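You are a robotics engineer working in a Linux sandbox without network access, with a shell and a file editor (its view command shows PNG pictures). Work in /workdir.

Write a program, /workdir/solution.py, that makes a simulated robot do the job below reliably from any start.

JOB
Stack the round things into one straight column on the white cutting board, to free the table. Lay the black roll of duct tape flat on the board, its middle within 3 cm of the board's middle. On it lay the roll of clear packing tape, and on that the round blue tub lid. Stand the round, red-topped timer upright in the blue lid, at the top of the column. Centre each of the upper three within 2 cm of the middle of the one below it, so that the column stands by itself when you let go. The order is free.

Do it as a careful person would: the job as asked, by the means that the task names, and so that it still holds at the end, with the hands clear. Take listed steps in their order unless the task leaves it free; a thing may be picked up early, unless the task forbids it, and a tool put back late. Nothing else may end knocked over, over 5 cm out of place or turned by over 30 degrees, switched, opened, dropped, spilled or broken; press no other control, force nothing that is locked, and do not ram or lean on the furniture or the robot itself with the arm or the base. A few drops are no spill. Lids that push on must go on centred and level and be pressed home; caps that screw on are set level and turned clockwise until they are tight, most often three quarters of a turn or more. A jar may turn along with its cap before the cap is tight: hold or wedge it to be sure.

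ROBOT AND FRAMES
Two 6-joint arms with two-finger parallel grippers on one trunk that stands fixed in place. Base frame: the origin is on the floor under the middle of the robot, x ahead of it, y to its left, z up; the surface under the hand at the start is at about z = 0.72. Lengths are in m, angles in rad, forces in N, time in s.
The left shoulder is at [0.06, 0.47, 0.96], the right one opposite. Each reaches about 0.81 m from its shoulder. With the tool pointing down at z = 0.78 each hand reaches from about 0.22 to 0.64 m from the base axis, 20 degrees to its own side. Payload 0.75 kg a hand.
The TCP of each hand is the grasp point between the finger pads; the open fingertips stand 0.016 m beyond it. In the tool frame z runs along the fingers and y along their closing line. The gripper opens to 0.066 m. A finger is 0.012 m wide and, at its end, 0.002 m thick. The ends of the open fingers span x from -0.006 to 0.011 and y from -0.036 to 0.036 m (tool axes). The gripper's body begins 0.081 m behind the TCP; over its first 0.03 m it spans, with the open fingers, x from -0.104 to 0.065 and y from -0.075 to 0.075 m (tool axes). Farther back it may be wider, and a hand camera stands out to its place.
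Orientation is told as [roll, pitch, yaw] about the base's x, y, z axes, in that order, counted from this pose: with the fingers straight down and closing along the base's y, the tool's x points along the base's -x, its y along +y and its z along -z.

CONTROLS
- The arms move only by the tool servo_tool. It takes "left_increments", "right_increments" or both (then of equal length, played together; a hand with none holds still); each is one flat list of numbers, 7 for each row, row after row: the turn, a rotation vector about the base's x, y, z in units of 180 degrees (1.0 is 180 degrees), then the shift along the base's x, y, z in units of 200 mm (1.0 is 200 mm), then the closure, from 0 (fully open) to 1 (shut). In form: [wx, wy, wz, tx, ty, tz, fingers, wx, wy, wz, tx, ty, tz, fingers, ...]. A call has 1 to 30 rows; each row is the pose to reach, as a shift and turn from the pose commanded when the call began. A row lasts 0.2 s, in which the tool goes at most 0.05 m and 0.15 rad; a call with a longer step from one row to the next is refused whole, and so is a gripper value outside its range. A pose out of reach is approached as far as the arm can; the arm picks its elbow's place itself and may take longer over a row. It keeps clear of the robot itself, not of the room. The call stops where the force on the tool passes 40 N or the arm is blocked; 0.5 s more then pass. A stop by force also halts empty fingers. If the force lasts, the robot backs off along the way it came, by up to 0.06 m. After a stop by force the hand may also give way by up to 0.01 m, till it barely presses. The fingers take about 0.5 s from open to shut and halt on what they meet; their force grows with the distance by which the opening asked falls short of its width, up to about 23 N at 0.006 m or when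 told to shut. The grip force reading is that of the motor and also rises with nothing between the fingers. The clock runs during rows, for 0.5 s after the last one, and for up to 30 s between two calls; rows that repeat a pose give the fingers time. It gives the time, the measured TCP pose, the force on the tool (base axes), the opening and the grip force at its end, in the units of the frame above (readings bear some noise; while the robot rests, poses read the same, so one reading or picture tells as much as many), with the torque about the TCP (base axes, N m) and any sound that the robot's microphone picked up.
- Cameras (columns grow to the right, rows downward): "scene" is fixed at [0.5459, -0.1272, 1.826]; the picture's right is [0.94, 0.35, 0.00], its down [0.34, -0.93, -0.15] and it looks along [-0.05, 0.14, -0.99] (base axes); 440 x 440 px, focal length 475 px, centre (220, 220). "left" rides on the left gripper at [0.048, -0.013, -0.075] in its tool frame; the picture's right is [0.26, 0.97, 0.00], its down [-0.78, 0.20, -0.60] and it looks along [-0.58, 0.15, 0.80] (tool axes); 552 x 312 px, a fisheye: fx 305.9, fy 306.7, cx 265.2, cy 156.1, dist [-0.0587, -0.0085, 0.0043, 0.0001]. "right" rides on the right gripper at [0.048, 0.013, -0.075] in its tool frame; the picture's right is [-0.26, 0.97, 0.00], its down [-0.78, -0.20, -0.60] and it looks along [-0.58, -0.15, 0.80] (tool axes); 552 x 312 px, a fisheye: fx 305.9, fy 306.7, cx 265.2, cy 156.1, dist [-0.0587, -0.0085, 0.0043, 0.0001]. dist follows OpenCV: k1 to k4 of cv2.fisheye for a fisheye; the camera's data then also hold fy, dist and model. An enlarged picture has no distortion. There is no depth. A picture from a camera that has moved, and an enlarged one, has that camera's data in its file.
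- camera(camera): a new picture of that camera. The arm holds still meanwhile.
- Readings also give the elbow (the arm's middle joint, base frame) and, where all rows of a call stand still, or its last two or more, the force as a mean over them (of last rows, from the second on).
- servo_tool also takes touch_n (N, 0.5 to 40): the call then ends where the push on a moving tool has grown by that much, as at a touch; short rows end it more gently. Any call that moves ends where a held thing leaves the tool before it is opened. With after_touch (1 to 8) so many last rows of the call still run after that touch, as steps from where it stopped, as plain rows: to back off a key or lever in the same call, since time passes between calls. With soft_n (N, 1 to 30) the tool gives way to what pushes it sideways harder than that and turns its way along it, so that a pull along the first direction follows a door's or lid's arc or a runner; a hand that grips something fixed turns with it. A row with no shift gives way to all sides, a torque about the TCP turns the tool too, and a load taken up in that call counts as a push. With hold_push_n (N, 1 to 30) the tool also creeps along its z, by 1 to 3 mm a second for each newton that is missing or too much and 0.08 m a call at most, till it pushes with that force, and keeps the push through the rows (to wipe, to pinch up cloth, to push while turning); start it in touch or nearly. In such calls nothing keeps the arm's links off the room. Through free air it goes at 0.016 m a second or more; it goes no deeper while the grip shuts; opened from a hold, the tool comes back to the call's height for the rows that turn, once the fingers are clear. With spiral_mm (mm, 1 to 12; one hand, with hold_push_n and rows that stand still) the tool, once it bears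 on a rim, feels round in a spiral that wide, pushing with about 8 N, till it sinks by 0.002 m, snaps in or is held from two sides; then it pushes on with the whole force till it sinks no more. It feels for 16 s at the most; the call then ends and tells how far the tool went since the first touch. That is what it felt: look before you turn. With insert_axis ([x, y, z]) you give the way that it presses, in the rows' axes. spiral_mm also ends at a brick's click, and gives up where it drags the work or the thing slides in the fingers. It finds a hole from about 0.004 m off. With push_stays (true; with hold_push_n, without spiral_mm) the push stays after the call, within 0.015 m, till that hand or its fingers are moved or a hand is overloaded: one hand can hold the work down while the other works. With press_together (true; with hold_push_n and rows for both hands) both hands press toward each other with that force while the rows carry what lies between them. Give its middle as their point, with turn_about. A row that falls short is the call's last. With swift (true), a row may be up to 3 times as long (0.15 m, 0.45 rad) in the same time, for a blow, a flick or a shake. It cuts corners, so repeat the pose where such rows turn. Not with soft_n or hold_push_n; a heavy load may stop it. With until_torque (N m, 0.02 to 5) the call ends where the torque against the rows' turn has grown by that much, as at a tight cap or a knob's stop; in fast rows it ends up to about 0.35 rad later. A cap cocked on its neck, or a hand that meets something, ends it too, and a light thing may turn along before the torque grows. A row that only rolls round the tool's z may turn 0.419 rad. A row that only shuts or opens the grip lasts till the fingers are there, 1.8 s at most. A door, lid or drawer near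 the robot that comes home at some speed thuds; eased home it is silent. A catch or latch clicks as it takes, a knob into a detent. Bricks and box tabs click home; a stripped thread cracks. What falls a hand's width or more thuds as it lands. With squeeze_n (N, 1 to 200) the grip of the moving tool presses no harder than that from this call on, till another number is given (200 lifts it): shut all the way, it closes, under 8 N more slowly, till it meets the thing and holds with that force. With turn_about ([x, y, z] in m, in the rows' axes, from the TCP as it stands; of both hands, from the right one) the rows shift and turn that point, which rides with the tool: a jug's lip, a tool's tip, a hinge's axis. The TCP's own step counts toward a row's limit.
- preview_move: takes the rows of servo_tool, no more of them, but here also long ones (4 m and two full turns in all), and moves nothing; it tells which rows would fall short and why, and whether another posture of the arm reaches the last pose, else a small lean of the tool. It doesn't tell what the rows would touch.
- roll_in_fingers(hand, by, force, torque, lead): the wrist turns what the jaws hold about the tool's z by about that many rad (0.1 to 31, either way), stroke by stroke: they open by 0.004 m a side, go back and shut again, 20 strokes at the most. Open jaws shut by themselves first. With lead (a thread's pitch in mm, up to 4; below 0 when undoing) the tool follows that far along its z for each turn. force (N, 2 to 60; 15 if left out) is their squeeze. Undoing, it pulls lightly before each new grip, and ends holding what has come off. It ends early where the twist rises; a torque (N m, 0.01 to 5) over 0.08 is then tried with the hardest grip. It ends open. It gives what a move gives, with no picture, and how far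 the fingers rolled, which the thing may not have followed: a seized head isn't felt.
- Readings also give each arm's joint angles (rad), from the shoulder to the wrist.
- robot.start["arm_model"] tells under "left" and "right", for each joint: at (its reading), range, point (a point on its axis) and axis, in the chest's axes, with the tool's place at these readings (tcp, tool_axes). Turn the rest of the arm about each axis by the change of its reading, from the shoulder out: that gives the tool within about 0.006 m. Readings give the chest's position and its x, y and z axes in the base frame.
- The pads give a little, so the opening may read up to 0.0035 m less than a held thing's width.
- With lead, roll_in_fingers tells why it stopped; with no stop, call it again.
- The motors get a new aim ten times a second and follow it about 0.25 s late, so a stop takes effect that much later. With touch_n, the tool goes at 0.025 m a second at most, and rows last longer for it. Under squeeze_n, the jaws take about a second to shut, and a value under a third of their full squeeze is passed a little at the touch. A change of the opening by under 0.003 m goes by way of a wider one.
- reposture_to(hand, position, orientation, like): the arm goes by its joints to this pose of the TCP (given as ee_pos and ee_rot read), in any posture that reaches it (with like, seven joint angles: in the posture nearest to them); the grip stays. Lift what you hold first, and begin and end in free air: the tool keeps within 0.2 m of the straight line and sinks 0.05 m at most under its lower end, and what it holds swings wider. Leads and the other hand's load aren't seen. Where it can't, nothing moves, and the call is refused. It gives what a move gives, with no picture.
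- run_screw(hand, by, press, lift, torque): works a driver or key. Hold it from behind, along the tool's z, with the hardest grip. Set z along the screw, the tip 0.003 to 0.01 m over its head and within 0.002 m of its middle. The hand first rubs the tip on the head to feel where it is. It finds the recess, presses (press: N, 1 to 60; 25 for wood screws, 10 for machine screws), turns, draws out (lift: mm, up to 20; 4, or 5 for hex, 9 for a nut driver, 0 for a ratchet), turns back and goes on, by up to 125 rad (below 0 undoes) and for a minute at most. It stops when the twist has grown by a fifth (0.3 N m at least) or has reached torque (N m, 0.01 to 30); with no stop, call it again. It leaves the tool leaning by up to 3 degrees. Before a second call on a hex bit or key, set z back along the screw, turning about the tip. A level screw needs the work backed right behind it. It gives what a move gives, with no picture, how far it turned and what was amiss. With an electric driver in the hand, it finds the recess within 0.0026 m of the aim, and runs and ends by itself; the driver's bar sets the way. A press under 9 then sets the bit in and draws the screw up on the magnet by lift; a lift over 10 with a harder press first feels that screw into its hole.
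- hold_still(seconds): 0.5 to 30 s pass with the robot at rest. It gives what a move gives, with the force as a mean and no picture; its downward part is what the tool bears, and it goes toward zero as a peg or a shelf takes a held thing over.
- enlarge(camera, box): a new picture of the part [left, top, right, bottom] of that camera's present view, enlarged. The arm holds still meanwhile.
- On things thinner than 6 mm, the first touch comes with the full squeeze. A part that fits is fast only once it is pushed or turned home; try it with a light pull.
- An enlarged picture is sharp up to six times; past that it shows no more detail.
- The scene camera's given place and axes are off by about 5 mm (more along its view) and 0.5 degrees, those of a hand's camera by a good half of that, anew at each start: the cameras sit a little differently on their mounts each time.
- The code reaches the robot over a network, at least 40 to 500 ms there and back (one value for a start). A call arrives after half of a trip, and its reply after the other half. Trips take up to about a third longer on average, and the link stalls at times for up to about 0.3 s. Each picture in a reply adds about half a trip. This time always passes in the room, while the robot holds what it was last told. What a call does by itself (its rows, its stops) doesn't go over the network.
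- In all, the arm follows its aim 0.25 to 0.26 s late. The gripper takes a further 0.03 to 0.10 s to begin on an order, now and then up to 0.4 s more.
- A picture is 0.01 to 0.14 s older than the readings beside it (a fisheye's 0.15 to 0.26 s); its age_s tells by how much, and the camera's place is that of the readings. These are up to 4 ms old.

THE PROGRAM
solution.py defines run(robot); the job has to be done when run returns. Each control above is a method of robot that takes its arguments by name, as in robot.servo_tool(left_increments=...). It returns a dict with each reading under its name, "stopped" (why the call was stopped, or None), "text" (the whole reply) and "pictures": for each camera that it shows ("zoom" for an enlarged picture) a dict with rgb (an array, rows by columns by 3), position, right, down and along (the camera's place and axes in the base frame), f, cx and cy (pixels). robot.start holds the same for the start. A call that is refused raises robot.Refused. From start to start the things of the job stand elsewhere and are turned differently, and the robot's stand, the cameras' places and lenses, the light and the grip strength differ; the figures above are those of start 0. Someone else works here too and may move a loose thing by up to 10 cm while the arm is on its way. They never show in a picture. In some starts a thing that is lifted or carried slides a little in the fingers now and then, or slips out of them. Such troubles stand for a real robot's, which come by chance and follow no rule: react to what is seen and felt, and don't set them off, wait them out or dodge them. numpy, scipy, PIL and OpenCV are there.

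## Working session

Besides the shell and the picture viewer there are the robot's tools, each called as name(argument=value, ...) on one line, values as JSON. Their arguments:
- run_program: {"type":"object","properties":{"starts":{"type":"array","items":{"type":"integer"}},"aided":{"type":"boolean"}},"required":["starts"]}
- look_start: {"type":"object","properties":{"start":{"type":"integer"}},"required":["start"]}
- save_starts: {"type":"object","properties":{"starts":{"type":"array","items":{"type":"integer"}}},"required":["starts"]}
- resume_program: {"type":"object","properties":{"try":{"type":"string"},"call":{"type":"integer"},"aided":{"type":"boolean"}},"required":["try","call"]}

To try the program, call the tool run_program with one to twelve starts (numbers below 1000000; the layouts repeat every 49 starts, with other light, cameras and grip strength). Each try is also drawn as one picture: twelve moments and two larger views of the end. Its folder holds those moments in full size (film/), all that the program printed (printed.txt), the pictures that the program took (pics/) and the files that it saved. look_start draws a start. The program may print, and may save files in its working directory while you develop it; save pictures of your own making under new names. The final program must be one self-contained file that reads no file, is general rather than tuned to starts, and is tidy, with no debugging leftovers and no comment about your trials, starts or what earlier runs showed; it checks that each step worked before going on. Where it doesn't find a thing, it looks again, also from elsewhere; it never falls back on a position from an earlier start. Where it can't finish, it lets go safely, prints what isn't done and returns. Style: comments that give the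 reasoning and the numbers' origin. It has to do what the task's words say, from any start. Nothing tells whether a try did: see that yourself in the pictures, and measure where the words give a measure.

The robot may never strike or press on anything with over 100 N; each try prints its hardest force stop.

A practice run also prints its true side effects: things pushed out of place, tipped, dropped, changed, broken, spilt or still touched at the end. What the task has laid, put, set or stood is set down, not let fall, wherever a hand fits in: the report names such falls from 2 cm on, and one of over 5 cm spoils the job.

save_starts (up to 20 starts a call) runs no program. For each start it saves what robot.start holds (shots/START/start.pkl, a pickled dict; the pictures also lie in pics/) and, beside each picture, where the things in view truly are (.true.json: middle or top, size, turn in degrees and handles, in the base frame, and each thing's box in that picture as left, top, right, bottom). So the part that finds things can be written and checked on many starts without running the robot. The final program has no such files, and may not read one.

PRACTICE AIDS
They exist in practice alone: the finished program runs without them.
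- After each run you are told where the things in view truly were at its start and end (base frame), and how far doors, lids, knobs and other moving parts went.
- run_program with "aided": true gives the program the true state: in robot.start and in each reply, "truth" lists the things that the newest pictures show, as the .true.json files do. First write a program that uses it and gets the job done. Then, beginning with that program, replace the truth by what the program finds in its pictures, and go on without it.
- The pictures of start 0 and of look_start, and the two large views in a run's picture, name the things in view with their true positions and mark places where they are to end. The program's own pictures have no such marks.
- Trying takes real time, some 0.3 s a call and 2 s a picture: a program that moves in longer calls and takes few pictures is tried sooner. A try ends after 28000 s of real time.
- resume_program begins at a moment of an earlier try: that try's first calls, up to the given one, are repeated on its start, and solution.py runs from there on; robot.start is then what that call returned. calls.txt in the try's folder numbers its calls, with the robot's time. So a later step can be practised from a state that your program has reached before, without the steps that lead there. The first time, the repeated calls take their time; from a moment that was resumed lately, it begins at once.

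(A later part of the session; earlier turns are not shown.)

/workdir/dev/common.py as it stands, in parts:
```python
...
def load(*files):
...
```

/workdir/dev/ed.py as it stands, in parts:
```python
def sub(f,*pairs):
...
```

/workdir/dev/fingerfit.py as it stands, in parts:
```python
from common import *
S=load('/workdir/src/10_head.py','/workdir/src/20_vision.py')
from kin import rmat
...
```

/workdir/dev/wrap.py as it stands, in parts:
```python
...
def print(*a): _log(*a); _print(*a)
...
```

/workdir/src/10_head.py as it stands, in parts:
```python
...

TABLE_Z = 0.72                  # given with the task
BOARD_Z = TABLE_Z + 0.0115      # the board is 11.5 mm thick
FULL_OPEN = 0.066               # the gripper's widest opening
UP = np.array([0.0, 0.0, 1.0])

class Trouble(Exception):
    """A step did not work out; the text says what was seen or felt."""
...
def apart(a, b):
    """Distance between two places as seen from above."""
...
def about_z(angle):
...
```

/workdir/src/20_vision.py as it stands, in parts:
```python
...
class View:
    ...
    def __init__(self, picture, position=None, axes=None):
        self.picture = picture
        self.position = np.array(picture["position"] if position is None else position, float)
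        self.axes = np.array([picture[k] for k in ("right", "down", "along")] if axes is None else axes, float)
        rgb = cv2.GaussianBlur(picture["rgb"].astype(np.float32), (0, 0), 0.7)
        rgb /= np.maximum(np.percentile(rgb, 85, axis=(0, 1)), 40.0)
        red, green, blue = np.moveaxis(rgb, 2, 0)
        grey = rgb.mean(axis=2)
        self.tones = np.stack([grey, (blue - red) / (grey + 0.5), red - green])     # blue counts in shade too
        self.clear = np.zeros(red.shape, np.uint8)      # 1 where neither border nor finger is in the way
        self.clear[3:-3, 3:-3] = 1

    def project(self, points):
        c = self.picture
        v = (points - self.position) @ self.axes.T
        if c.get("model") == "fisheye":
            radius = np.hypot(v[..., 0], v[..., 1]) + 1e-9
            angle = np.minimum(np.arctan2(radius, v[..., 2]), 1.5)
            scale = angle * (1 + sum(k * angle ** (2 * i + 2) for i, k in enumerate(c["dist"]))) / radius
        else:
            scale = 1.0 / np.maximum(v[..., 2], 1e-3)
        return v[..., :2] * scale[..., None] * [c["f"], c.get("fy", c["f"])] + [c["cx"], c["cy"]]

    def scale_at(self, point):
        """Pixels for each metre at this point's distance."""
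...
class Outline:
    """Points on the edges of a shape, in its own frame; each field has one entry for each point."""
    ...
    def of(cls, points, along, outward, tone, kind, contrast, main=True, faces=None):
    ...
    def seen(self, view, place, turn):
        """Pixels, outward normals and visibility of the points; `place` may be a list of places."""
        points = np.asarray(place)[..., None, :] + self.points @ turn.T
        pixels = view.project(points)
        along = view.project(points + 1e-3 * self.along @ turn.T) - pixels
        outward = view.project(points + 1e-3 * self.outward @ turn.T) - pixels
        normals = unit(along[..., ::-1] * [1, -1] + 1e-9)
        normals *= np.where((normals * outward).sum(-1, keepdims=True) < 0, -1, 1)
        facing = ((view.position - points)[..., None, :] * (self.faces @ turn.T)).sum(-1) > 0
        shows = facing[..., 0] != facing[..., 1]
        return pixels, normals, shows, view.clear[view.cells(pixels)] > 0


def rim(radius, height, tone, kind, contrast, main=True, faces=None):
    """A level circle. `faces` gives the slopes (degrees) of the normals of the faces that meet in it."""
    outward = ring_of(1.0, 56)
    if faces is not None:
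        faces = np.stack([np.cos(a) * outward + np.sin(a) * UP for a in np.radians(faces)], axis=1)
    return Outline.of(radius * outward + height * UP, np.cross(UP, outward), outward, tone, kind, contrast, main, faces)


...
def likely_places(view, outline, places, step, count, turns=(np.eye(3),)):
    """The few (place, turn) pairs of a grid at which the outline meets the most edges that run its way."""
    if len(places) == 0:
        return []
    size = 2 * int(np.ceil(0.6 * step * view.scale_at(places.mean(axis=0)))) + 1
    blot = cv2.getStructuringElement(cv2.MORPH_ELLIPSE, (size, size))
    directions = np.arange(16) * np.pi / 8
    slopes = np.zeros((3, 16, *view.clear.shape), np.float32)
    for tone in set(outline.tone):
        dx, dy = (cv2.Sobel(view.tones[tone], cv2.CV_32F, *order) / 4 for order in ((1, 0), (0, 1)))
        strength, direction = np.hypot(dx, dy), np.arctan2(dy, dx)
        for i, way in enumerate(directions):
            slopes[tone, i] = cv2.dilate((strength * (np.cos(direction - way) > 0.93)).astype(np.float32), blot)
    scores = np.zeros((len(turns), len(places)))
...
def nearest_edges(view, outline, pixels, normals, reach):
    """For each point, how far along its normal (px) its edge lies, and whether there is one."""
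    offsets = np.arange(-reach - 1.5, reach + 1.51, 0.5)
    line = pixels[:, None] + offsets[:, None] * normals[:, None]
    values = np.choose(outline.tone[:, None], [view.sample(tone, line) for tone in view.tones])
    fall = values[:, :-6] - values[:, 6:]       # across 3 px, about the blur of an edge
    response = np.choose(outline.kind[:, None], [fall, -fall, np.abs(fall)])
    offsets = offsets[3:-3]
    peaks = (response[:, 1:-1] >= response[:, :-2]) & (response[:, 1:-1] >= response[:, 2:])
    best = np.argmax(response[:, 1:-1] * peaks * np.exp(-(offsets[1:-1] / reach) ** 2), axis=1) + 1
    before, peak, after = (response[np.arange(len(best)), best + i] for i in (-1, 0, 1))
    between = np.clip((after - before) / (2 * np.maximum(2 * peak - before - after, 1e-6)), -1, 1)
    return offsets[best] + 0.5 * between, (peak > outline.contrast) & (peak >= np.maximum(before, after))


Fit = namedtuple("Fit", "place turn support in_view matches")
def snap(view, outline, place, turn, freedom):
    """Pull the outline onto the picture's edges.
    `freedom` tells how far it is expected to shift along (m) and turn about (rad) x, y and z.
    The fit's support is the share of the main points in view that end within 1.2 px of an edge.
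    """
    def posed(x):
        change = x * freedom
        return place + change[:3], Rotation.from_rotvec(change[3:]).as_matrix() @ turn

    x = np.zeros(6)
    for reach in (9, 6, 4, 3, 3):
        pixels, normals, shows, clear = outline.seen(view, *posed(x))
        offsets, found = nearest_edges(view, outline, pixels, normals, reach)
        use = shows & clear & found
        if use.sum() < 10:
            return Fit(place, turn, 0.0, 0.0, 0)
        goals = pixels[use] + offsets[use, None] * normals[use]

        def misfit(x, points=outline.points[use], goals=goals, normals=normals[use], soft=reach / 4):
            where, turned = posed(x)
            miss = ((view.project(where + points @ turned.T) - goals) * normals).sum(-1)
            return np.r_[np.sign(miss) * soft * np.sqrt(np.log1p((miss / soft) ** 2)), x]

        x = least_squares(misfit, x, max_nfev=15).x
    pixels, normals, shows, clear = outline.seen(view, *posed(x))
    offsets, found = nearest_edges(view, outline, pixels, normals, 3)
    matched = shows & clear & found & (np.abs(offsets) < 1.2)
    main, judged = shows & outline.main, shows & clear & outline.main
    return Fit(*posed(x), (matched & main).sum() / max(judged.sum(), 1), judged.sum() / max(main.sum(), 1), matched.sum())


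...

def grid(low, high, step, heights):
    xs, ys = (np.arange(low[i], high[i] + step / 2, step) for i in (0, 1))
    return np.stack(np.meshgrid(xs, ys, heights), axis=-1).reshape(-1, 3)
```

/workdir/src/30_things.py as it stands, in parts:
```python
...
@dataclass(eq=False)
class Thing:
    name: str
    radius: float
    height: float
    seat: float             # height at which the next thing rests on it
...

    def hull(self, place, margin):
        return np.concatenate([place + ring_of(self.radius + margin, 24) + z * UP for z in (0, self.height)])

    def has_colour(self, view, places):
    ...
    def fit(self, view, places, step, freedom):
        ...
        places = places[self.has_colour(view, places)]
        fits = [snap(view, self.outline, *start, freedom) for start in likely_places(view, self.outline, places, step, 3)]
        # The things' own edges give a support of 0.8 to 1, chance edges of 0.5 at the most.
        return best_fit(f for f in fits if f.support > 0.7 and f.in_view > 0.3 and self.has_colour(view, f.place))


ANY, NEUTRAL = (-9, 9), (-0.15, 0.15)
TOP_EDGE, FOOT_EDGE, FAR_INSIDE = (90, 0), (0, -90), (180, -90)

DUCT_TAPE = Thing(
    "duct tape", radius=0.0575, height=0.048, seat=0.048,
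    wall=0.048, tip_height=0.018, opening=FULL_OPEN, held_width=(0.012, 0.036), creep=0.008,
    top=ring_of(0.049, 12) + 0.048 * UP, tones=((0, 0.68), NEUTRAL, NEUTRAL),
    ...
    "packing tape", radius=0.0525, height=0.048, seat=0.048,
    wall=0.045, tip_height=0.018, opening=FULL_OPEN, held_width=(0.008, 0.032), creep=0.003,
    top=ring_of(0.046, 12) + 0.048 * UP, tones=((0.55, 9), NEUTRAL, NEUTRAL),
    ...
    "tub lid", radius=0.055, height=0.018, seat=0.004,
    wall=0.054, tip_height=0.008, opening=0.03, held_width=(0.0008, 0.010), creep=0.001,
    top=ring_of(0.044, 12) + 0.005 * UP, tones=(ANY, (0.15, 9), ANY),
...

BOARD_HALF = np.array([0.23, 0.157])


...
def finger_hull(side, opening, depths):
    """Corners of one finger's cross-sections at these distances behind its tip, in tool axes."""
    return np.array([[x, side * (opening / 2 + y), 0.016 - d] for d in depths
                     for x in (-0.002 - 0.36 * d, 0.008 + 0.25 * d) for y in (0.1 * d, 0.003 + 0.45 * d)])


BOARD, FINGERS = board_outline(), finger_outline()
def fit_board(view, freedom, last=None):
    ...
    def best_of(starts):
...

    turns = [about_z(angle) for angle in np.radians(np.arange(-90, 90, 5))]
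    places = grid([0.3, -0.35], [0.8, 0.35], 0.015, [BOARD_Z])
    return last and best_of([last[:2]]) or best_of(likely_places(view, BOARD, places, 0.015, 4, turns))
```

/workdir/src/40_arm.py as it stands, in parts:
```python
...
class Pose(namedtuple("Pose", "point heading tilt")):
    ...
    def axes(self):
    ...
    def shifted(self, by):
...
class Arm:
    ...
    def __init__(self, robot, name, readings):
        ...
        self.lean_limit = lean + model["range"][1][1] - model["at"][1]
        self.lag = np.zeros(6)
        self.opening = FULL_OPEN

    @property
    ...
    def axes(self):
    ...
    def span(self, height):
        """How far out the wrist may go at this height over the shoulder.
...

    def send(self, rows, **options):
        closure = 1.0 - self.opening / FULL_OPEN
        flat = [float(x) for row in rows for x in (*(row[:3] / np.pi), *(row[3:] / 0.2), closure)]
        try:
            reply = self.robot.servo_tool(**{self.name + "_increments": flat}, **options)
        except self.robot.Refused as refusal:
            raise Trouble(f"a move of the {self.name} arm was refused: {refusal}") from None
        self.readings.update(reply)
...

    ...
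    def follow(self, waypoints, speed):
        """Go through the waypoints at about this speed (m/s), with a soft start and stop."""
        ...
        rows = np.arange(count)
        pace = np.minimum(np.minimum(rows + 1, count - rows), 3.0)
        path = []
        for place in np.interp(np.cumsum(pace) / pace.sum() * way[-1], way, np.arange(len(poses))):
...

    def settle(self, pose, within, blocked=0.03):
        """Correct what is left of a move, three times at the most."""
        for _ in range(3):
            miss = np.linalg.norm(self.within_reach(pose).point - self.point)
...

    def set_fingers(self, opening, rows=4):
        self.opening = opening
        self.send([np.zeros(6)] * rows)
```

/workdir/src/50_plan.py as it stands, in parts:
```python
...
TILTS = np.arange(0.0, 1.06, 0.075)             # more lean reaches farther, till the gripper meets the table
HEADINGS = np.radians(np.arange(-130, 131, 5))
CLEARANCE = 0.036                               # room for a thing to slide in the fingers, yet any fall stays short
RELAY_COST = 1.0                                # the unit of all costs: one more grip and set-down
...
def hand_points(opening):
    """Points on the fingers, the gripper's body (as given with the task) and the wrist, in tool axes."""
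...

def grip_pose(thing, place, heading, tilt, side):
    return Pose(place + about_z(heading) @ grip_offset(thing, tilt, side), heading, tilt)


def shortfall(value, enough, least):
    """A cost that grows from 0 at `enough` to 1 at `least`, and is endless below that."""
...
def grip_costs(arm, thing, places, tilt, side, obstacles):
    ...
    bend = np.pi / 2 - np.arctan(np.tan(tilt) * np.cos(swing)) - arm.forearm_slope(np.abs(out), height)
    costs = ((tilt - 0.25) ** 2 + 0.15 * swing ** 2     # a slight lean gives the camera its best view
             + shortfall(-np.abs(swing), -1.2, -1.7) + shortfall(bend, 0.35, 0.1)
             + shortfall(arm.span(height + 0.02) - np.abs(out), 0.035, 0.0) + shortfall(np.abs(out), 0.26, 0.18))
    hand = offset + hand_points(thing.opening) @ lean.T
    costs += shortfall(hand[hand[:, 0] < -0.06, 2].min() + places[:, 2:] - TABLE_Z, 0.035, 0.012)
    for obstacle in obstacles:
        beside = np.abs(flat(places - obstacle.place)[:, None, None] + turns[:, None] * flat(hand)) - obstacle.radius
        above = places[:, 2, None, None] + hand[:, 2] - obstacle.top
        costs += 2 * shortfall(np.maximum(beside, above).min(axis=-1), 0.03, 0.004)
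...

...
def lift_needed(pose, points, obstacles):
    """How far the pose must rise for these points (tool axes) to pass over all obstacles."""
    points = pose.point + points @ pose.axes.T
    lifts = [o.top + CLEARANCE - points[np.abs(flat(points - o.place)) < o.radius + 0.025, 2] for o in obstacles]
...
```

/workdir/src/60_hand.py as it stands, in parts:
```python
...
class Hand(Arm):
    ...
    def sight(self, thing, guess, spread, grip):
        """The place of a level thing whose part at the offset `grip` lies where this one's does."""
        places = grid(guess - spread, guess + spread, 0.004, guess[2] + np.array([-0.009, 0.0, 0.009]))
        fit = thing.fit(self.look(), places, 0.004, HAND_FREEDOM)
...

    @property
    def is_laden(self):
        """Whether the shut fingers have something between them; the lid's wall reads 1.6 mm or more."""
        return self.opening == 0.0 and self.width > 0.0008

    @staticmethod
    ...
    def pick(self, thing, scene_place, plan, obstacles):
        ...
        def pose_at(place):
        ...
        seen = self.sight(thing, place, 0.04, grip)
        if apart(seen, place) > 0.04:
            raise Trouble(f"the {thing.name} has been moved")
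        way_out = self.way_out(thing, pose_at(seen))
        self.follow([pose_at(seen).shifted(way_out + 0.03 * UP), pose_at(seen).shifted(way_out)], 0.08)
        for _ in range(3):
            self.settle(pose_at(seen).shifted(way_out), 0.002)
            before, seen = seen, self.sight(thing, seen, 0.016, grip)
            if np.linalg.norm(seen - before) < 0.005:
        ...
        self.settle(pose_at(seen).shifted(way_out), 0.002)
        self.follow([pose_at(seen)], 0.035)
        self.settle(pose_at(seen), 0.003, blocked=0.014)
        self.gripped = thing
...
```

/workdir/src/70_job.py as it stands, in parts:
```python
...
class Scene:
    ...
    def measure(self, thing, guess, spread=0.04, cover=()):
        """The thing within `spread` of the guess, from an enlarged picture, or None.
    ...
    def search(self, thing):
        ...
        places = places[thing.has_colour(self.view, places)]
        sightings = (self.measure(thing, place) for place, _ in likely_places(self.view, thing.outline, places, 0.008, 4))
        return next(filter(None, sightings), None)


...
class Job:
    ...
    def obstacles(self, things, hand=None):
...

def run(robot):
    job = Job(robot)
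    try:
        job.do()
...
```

```bash
cd /workdir/dev && cat ed.py && cp -r ../src ../dev/src_013 && python - <<'EOF'
from ed import sub
sub('src/10_head.py',
('''TABLE_Z = 0.72                  # given with the task
BOARD_Z = TABLE_Z + 0.0115      # the board is 11.5 mm thick
FULL_OPEN = 0.066               # the gripper's widest opening
''','''# Lengths are in m and angles in rad; places are in the robot's base frame unless noted.
TABLE_Z = 0.72                  # given with the task
BOARD_Z = TABLE_Z + 0.0115      # the board is 11.5 mm thick
FULL_OPEN = 0.066               # the gripper's widest opening
'''))
sub('src/20_vision.py',
('''    def project(self, points):
        c = self.picture
        v = (points - self.position) @ self.axes.T
        if c.get("model") == "fisheye":
            radius = np.hypot(v[..., 0], v[..., 1]) + 1e-9
            angle = np.minimum(np.arctan2(radius, v[..., 2]), 1.5)
            scale = angle * (1 + sum(k * angle ** (2 * i + 2) for i, k in enumerate(c["dist"]))) / radius
        else:
            scale = 1.0 / np.maximum(v[..., 2], 1e-3)
        return v[..., :2] * scale[..., None] * [c["f"], c.get("fy", c["f"])] + [c["cx"], c["cy"]]
''','''    def project(self, points):
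        """The pixels (column, row) at which these points show; the fisheye's formula is OpenCV's."""
        lens = self.picture
        rays = (points - self.position) @ self.axes.T
        if lens.get("model") == "fisheye":
            radius = np.hypot(rays[..., 0], rays[..., 1]) + 1e-9
            angle = np.minimum(np.arctan2(radius, rays[..., 2]), 1.5)
            scale = angle * (1 + sum(k * angle ** (2 * i + 2) for i, k in enumerate(lens["dist"]))) / radius
        else:
            scale = 1.0 / np.maximum(rays[..., 2], 1e-3)
        return rays[..., :2] * scale[..., None] * [lens["f"], lens.get("fy", lens["f"])] + [lens["cx"], lens["cy"]]
'''),
('''        rgb /= np.maximum(np.percentile(rgb, 85, axis=(0, 1)), 40.0)
''','''        rgb /= np.maximum(np.percentile(rgb, 85, axis=(0, 1)), 40.0)    # the table fills well over 15 % of a view
'''),
('''        """Pixels, outward normals and visibility of the points; `place` may be a list of places."""
''','''        """The points' pixels and outward normals, whether they form an edge from here, and whether in clear view.

        `place` may be a list of places.
        """
'''),
('''    return Outline.of(radius * outward + height * UP, np.cross(UP, outward), outward, tone, kind, contrast, main, faces)
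''','''    points = radius * outward + height * UP
    return Outline.of(points, np.cross(UP, outward), outward, tone, kind, contrast, main, faces)
'''),
('''    size = 2 * int(np.ceil(0.6 * step * view.scale_at(places.mean(axis=0)))) + 1
''','''    # Edges are sorted into 16 directions and widened by a good half step, so that the grid cannot miss them.
    size = 2 * int(np.ceil(0.6 * step * view.scale_at(places.mean(axis=0)))) + 1
'''),
('''    peaks = (response[:, 1:-1] >= response[:, :-2]) & (response[:, 1:-1] >= response[:, 2:])
''','''    # Near peaks are preferred to far ones, and the chosen one is refined by a parabola.
    peaks = (response[:, 1:-1] >= response[:, :-2]) & (response[:, 1:-1] >= response[:, 2:])
'''),
('''    for reach in (9, 6, 4, 3, 3):
''','''    for reach in (9, 6, 4, 3, 3):       # px: from a grid's error down to the blur of an edge
'''),
('''            miss = ((view.project(where + points @ turned.T) - goals) * normals).sum(-1)
''','''            miss = ((view.project(where + points @ turned.T) - goals) * normals).sum(-1)
            # Cauchy's loss lets stray edges count little; x itself holds the fit to its freedom.
'''),
('''    return Fit(*posed(x), (matched & main).sum() / max(judged.sum(), 1), judged.sum() / max(main.sum(), 1), matched.sum())
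''','''    support, in_view = (matched & main).sum() / max(judged.sum(), 1), judged.sum() / max(main.sum(), 1)
    return Fit(*posed(x), support, in_view, matched.sum())
'''),
('''def grid(low, high, step, heights):
''','''def grid(low, high, step, heights):
    """Places between two corners, at each of the heights."""
'''))
sub('src/30_things.py',
('''class Thing:
    name: str
''','''class Thing:
    """A round thing of the column: its sizes, its grip and its looks."""
    name: str
'''),
('''    def hull(self, place, margin):
''','''    def hull(self, place, margin):
        """Corners of an upright cylinder round the thing."""
'''),
('''        fits = [snap(view, self.outline, *start, freedom) for start in likely_places(view, self.outline, places, step, 3)]
''','''        starts = likely_places(view, self.outline, places, step, 3)
        fits = [snap(view, self.outline, *start, freedom) for start in starts]
'''),
('''TOP_EDGE, FOOT_EDGE, FAR_INSIDE = (90, 0), (0, -90), (180, -90)
''','''TOP_EDGE, FOOT_EDGE, FAR_INSIDE = (90, 0), (0, -90), (180, -90)     # the faces that meet in a rim
'''),
('held_width=(0.012, 0.036), creep=0.008','held_width=(0.012, 0.036), creep=0.007'),
('held_width=(0.008, 0.032), creep=0.003','held_width=(0.008, 0.032), creep=0.007'),
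('held_width=(0.0008, 0.010), creep=0.001','held_width=(0.0008, 0.010), creep=0.002'),
('''BOARD_HALF = np.array([0.23, 0.157])
''','''BOARD_HALF = np.array([0.23, 0.157])        # half its length and width
'''),
('''    """Corners of one finger's cross-sections at these distances behind its tip, in tool axes."""
''','''    """Corners of one finger's cross-sections at these distances behind its tip, in tool axes.

    The tip's size is given with the task; the tapers are those that the hand's camera shows.
    """
'''),
('''    turns = [about_z(angle) for angle in np.radians(np.arange(-90, 90, 5))]
    places = grid([0.3, -0.35], [0.8, 0.35], 0.015, [BOARD_Z])
    return last and best_of([last[:2]]) or best_of(likely_places(view, BOARD, places, 0.015, 4, turns))

''','''    fit = best_of([(last.place, last.turn)]) if last else None
    turns = [about_z(angle) for angle in np.radians(np.arange(-90, 90, 5))]
    places = grid([0.3, -0.35], [0.8, 0.35], 0.015, [BOARD_Z])
    return fit or best_of(likely_places(view, BOARD, places, 0.015, 4, turns))
'''))
sub('src/40_arm.py',
('''        flat = [float(x) for row in rows for x in (*(row[:3] / np.pi), *(row[3:] / 0.2), closure)]
        try:
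            reply = self.robot.servo_tool(**{self.name + "_increments": flat}, **options)
''','''        numbers = [float(x) for row in rows for x in (*(row[:3] / np.pi), *(row[3:] / 0.2), closure)]
        try:
            reply = self.robot.servo_tool(**{self.name + "_increments": numbers})
'''),
('''    def send(self, rows, **options):
''','''    def send(self, rows):
        """One call of the servo. A row is a turn (rad) and a shift (m); a stop raises Trouble."""
'''),
('''    def set_fingers(self, opening, rows=4):
''','''    def set_fingers(self, opening, rows=4):
        """Open or shut the fingers at rest; they need 0.5 s and may begin 0.5 s late, at 0.2 s a row."""
'''))
EOF
cd /workdir; grep -n "\.left\b\|\.ahead\|\.sample(\|\.hull(\|\.span(\|\.cells(" src/*.py | cut -c1-140; grep -n "send(" src/*.py dev/wrap.py | cut -c1-150
```

```text
def sub(f,*pairs):
    f='/workdir/'+f;s=open(f).read()
    for a,b in pairs:
        assert s.count(a)==1,(f,a,s.count(a)); s=s.replace(a,b)
    open(f,'w').write(s)
src/20_vision.py:99:        return pixels, normals, shows, view.clear[view.cells(pixels)] > 0
src/20_vision.py:137:            cells = view.cells(pixels)
src/20_vision.py:158:    values = np.choose(outline.tone[:, None], [view.sample(tone, line) for tone in view.tones])
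src/30_things.py:27:        cells = view.cells(view.project(np.asarray(places)[..., None, :] + self.top))
src/40_arm.py:138:        return self.span(wrist[2]) - np.hypot(wrist[0], wrist[1])
src/50_plan.py:60:             + shortfall(arm.span(height + 0.02) - np.abs(out), 0.035, 0.0) + shortfall(np.abs(out), 0.26, 0.18))
src/50_plan.py:79:    view.paint(marks, thing.hull(sighting.place, 0.01))
src/50_plan.py:84:    return 0.8 * np.minimum(density[view.cells(view.project(tips))] / 0.02, 1.0)
src/60_hand.py:97:        return 0.025 * UP - 0.05 * pose.ahead
src/60_hand.py:216:        pose = pose.shifted(-thing.creep * pose.ahead)
src/60_hand.py:238:            self.travel(pose.shifted(0.32 * pose.ahead))
src/70_job.py:53:            view.paint(view.clear, other.hull(place, 0.003))
src/40_arm.py:144:    def send(self, rows):
src/40_arm.py:177:            self.send([np.r_[(Rotation.from_rotvec(r[:3]) * undo).as_rotvec(), r[3:] - done[3:]] for r in batch])
src/40_arm.py:210:        self.send([np.zeros(6)] * rows)
src/60_hand.py:182:            self.send([np.array([0, 0, 0, 0, 0, -step])])
src/60_hand.py:186:                self.send([np.array([0, 0, 0, 0, 0, behind])] * 2)
```

```bash
cd /workdir/dev && python - <<'EOF'
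from ed import sub
sub('src/40_arm.py',
('''    @property
    def left(self):
        return np.array([-np.sin(self.heading), np.cos(self.heading), 0.0])

''',''),
('''        self.lag = np.zeros(6)
        self.opening = FULL_OPEN
''','''        self.lag = np.zeros(6)      # how far friction holds each joint behind its command just now
        self.opening = FULL_OPEN    # as commanded; `width` is the reading
'''),
('''        pace = np.minimum(np.minimum(rows + 1, count - rows), 3.0)
''','''        pace = np.minimum(np.minimum(rows + 1, count - rows), 3.0)      # three rows to speed up or slow down
'''),
('''        """Correct what is left of a move, three times at the most."""
''','''        """Correct what is left of a move, three times at the most. Friction explains no miss over `blocked`."""
'''))
sub('src/50_plan.py',
('''HEADINGS = np.radians(np.arange(-130, 131, 5))
''','''HEADINGS = np.radians(np.arange(-130, 131, 5))  # all but back towards the robot
'''),
('''def grip_pose(thing, place, heading, tilt, side):
''','''def grip_pose(thing, place, heading, tilt, side):
    """The pose that holds the thing at this place: by its left (side 1) or right wall (-1), or across (0)."""
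'''),
('''    costs = ((tilt - 0.25) ** 2 + 0.15 * swing ** 2     # a slight lean gives the camera its best view
             + shortfall(-np.abs(swing), -1.2, -1.7) + shortfall(bend, 0.35, 0.1)
             + shortfall(arm.span(height + 0.02) - np.abs(out), 0.035, 0.0) + shortfall(np.abs(out), 0.26, 0.18))
    hand = offset + hand_points(thing.opening) @ lean.T
''','''    costs = ((tilt - 0.25) ** 2 + 0.15 * swing ** 2     # a slight lean gives the camera its best view
             + shortfall(-np.abs(swing), -1.2, -1.7)    # the wrist's joints end at about a right angle
             + shortfall(bend, 0.35, 0.1)
             + shortfall(arm.span(height + 0.02) - np.abs(out), 0.035, 0.0)     # reach to spare for a correction
             + shortfall(np.abs(out), 0.26, 0.18))      # any nearer, the elbow folds shut
    # The gripper's body must clear the table, and all of the hand the other things.
    hand = offset + hand_points(thing.opening) @ lean.T
'''),
('''    """How far the pose must rise for these points (tool axes) to pass over all obstacles."""
''','''    """How far the pose must rise for these points (tool axes) to pass over the obstacles within 25 mm."""
'''))
sub('src/60_hand.py',
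('''        """The place of a level thing whose part at the offset `grip` lies where this one's does."""
''','''        """The thing's place by this hand's camera, within `spread` of the guess.

        It is measured at the offset `grip`, where the fingers are to go, in case the thing leans.
        """
'''),
('''        if apart(seen, place) > 0.04:
''','''        if apart(seen, place) > 0.04:       # twice what the cameras may disagree by
'''),
('''        for _ in range(3):
            self.settle(pose_at(seen).shifted(way_out), 0.002)
''','''        for _ in range(3):                  # the camera's errors shrink with the distance
            self.settle(pose_at(seen).shifted(way_out), 0.002)
'''),
('''        self.follow([pose_at(seen)], 0.035)
''','''        # Slowly, and by less than the fingers reach in, a miss tells that one has come down on the thing.
        self.follow([pose_at(seen)], 0.035)
'''))
EOF
cd /workdir; grep -n "range" start0/*.json 2>/dev/null | head -3; python - <<'EOF'
import pickle
s=pickle.load(open('/workdir/shots/0/start.pkl','rb'))
print(s['arm_model']['left']['range'])
EOF
```

```text
[[-3.05433, 3.05433], [-1.81514, 1.22173], [0.0, 0.0], [0.03491, 3.10669], [-3.05433, 3.05433], [-1.8326, 2.19911], [-3.05433, 3.05433]]
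```

```bash
cd /workdir/dev && python - <<'EOF'
from ed import sub
sub('src/50_plan.py',
('''# the wrist's joints end at about a right angle''','''# past a right angle, a lean would point back at the robot'''),
('''# any nearer, the elbow folds shut''','''# near the shoulder's axis the arm would whirl round'''))
sub('src/60_hand.py',
('''        # Slowly, and by less than the fingers reach in, a miss tells that one has come down on the thing.
        self.follow([pose_at(seen)], 0.035)
        self.settle(pose_at(seen), 0.003, blocked=0.014)
''','''        self.follow([pose_at(seen)], 0.035)
        self.settle(pose_at(seen), 0.003, blocked=0.014)    # short by more, a finger has come down on the thing
'''))
EOF
cat > build.sh <<'EOF'
#!/bin/bash
cd /workdir
python - "$@" <<'PY'
import sys,glob
parts=[open(f).read().strip('\n') for f in sorted(glob.glob('src/*.py'))]
if sys.argv[1:]!=['final']:
    parts+=[open(f).read().strip('\n') for f in ['dev/wrap.py']+sys.argv[1:]]
open('solution.py','w').write('\n\n\n'.join(parts)+'\n')
PY
python -m py_compile solution.py && wc -l solution.py
EOF
cat > lint.py <<'EOF'
import ast,re,collections
s=open('/workdir/solution.py').read(); t=ast.parse(s)
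for i,l in enumerate(s.split('\n'),1):
    if len(l)>120 or l.rstrip()!=l: print(i,len(l),l[:80])
if '\n\n\n\n' in s: print('3 blank lines')
words=collections.Counter(re.findall(r'\w+',s))
for n in ast.walk(t):
    names=[]
    if isinstance(n,(ast.FunctionDef,ast.ClassDef)): names=[n.name]
    elif isinstance(n,(ast.Import,ast.ImportFrom)): names=[a.asname or a.name for a in n.names]
    elif isinstance(n,ast.Name) and isinstance(n.ctx,ast.Store): names=[n.id]
    elif isinstance(n,ast.Attribute) and isinstance(n.ctx,ast.Store): names=[n.attr]
    for x in names:
        if words[x]<2: print('unused',x,n.lineno)
    if isinstance(n,ast.FunctionDef):
        used={m.id for m in ast.walk(n) if isinstance(m,ast.Name) and isinstance(m.ctx,ast.Load)}
        st={m.id for m in ast.walk(n) if isinstance(m,ast.Name) and isinstance(m.ctx,ast.Store)}|{a.arg for a in n.args.args}
        u=st-used-{'_','self'}
        if u: print('unused local',n.name,u)
        if n.end_lineno-n.lineno>6 and not ast.get_docstring(n) and n.name!='__init__': print('no doc',n.name)
EOF
cd ..; dev/build.sh final; python dev/lint.py
```

```text
1253 solution.py
1071 122         sightings = (self.measure(thing, place) for place, _ in likely_places(se
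no doc run
unused __add__ 140
```

```bash
cd /workdir/dev && python - <<'EOF'
from ed import sub
sub('src/70_job.py',
('''        sightings = (self.measure(thing, place) for place, _ in likely_places(self.view, thing.outline, places, 0.008, 4))
        return next(filter(None, sightings), None)
''','''        guesses = likely_places(self.view, thing.outline, places, 0.008, 4)
        return next(filter(None, (self.measure(thing, place) for place, _ in guesses)), None)
'''),
('''def run(robot):
''','''def run(robot):
    """Build the column, or else set down what is held, park the hands and tell what is left."""
'''))
EOF
cd ..; dev/build.sh final; python dev/lint.py; dev/build.sh
```

```text
1254 solution.py
unused __add__ 140
1310 solution.py
```

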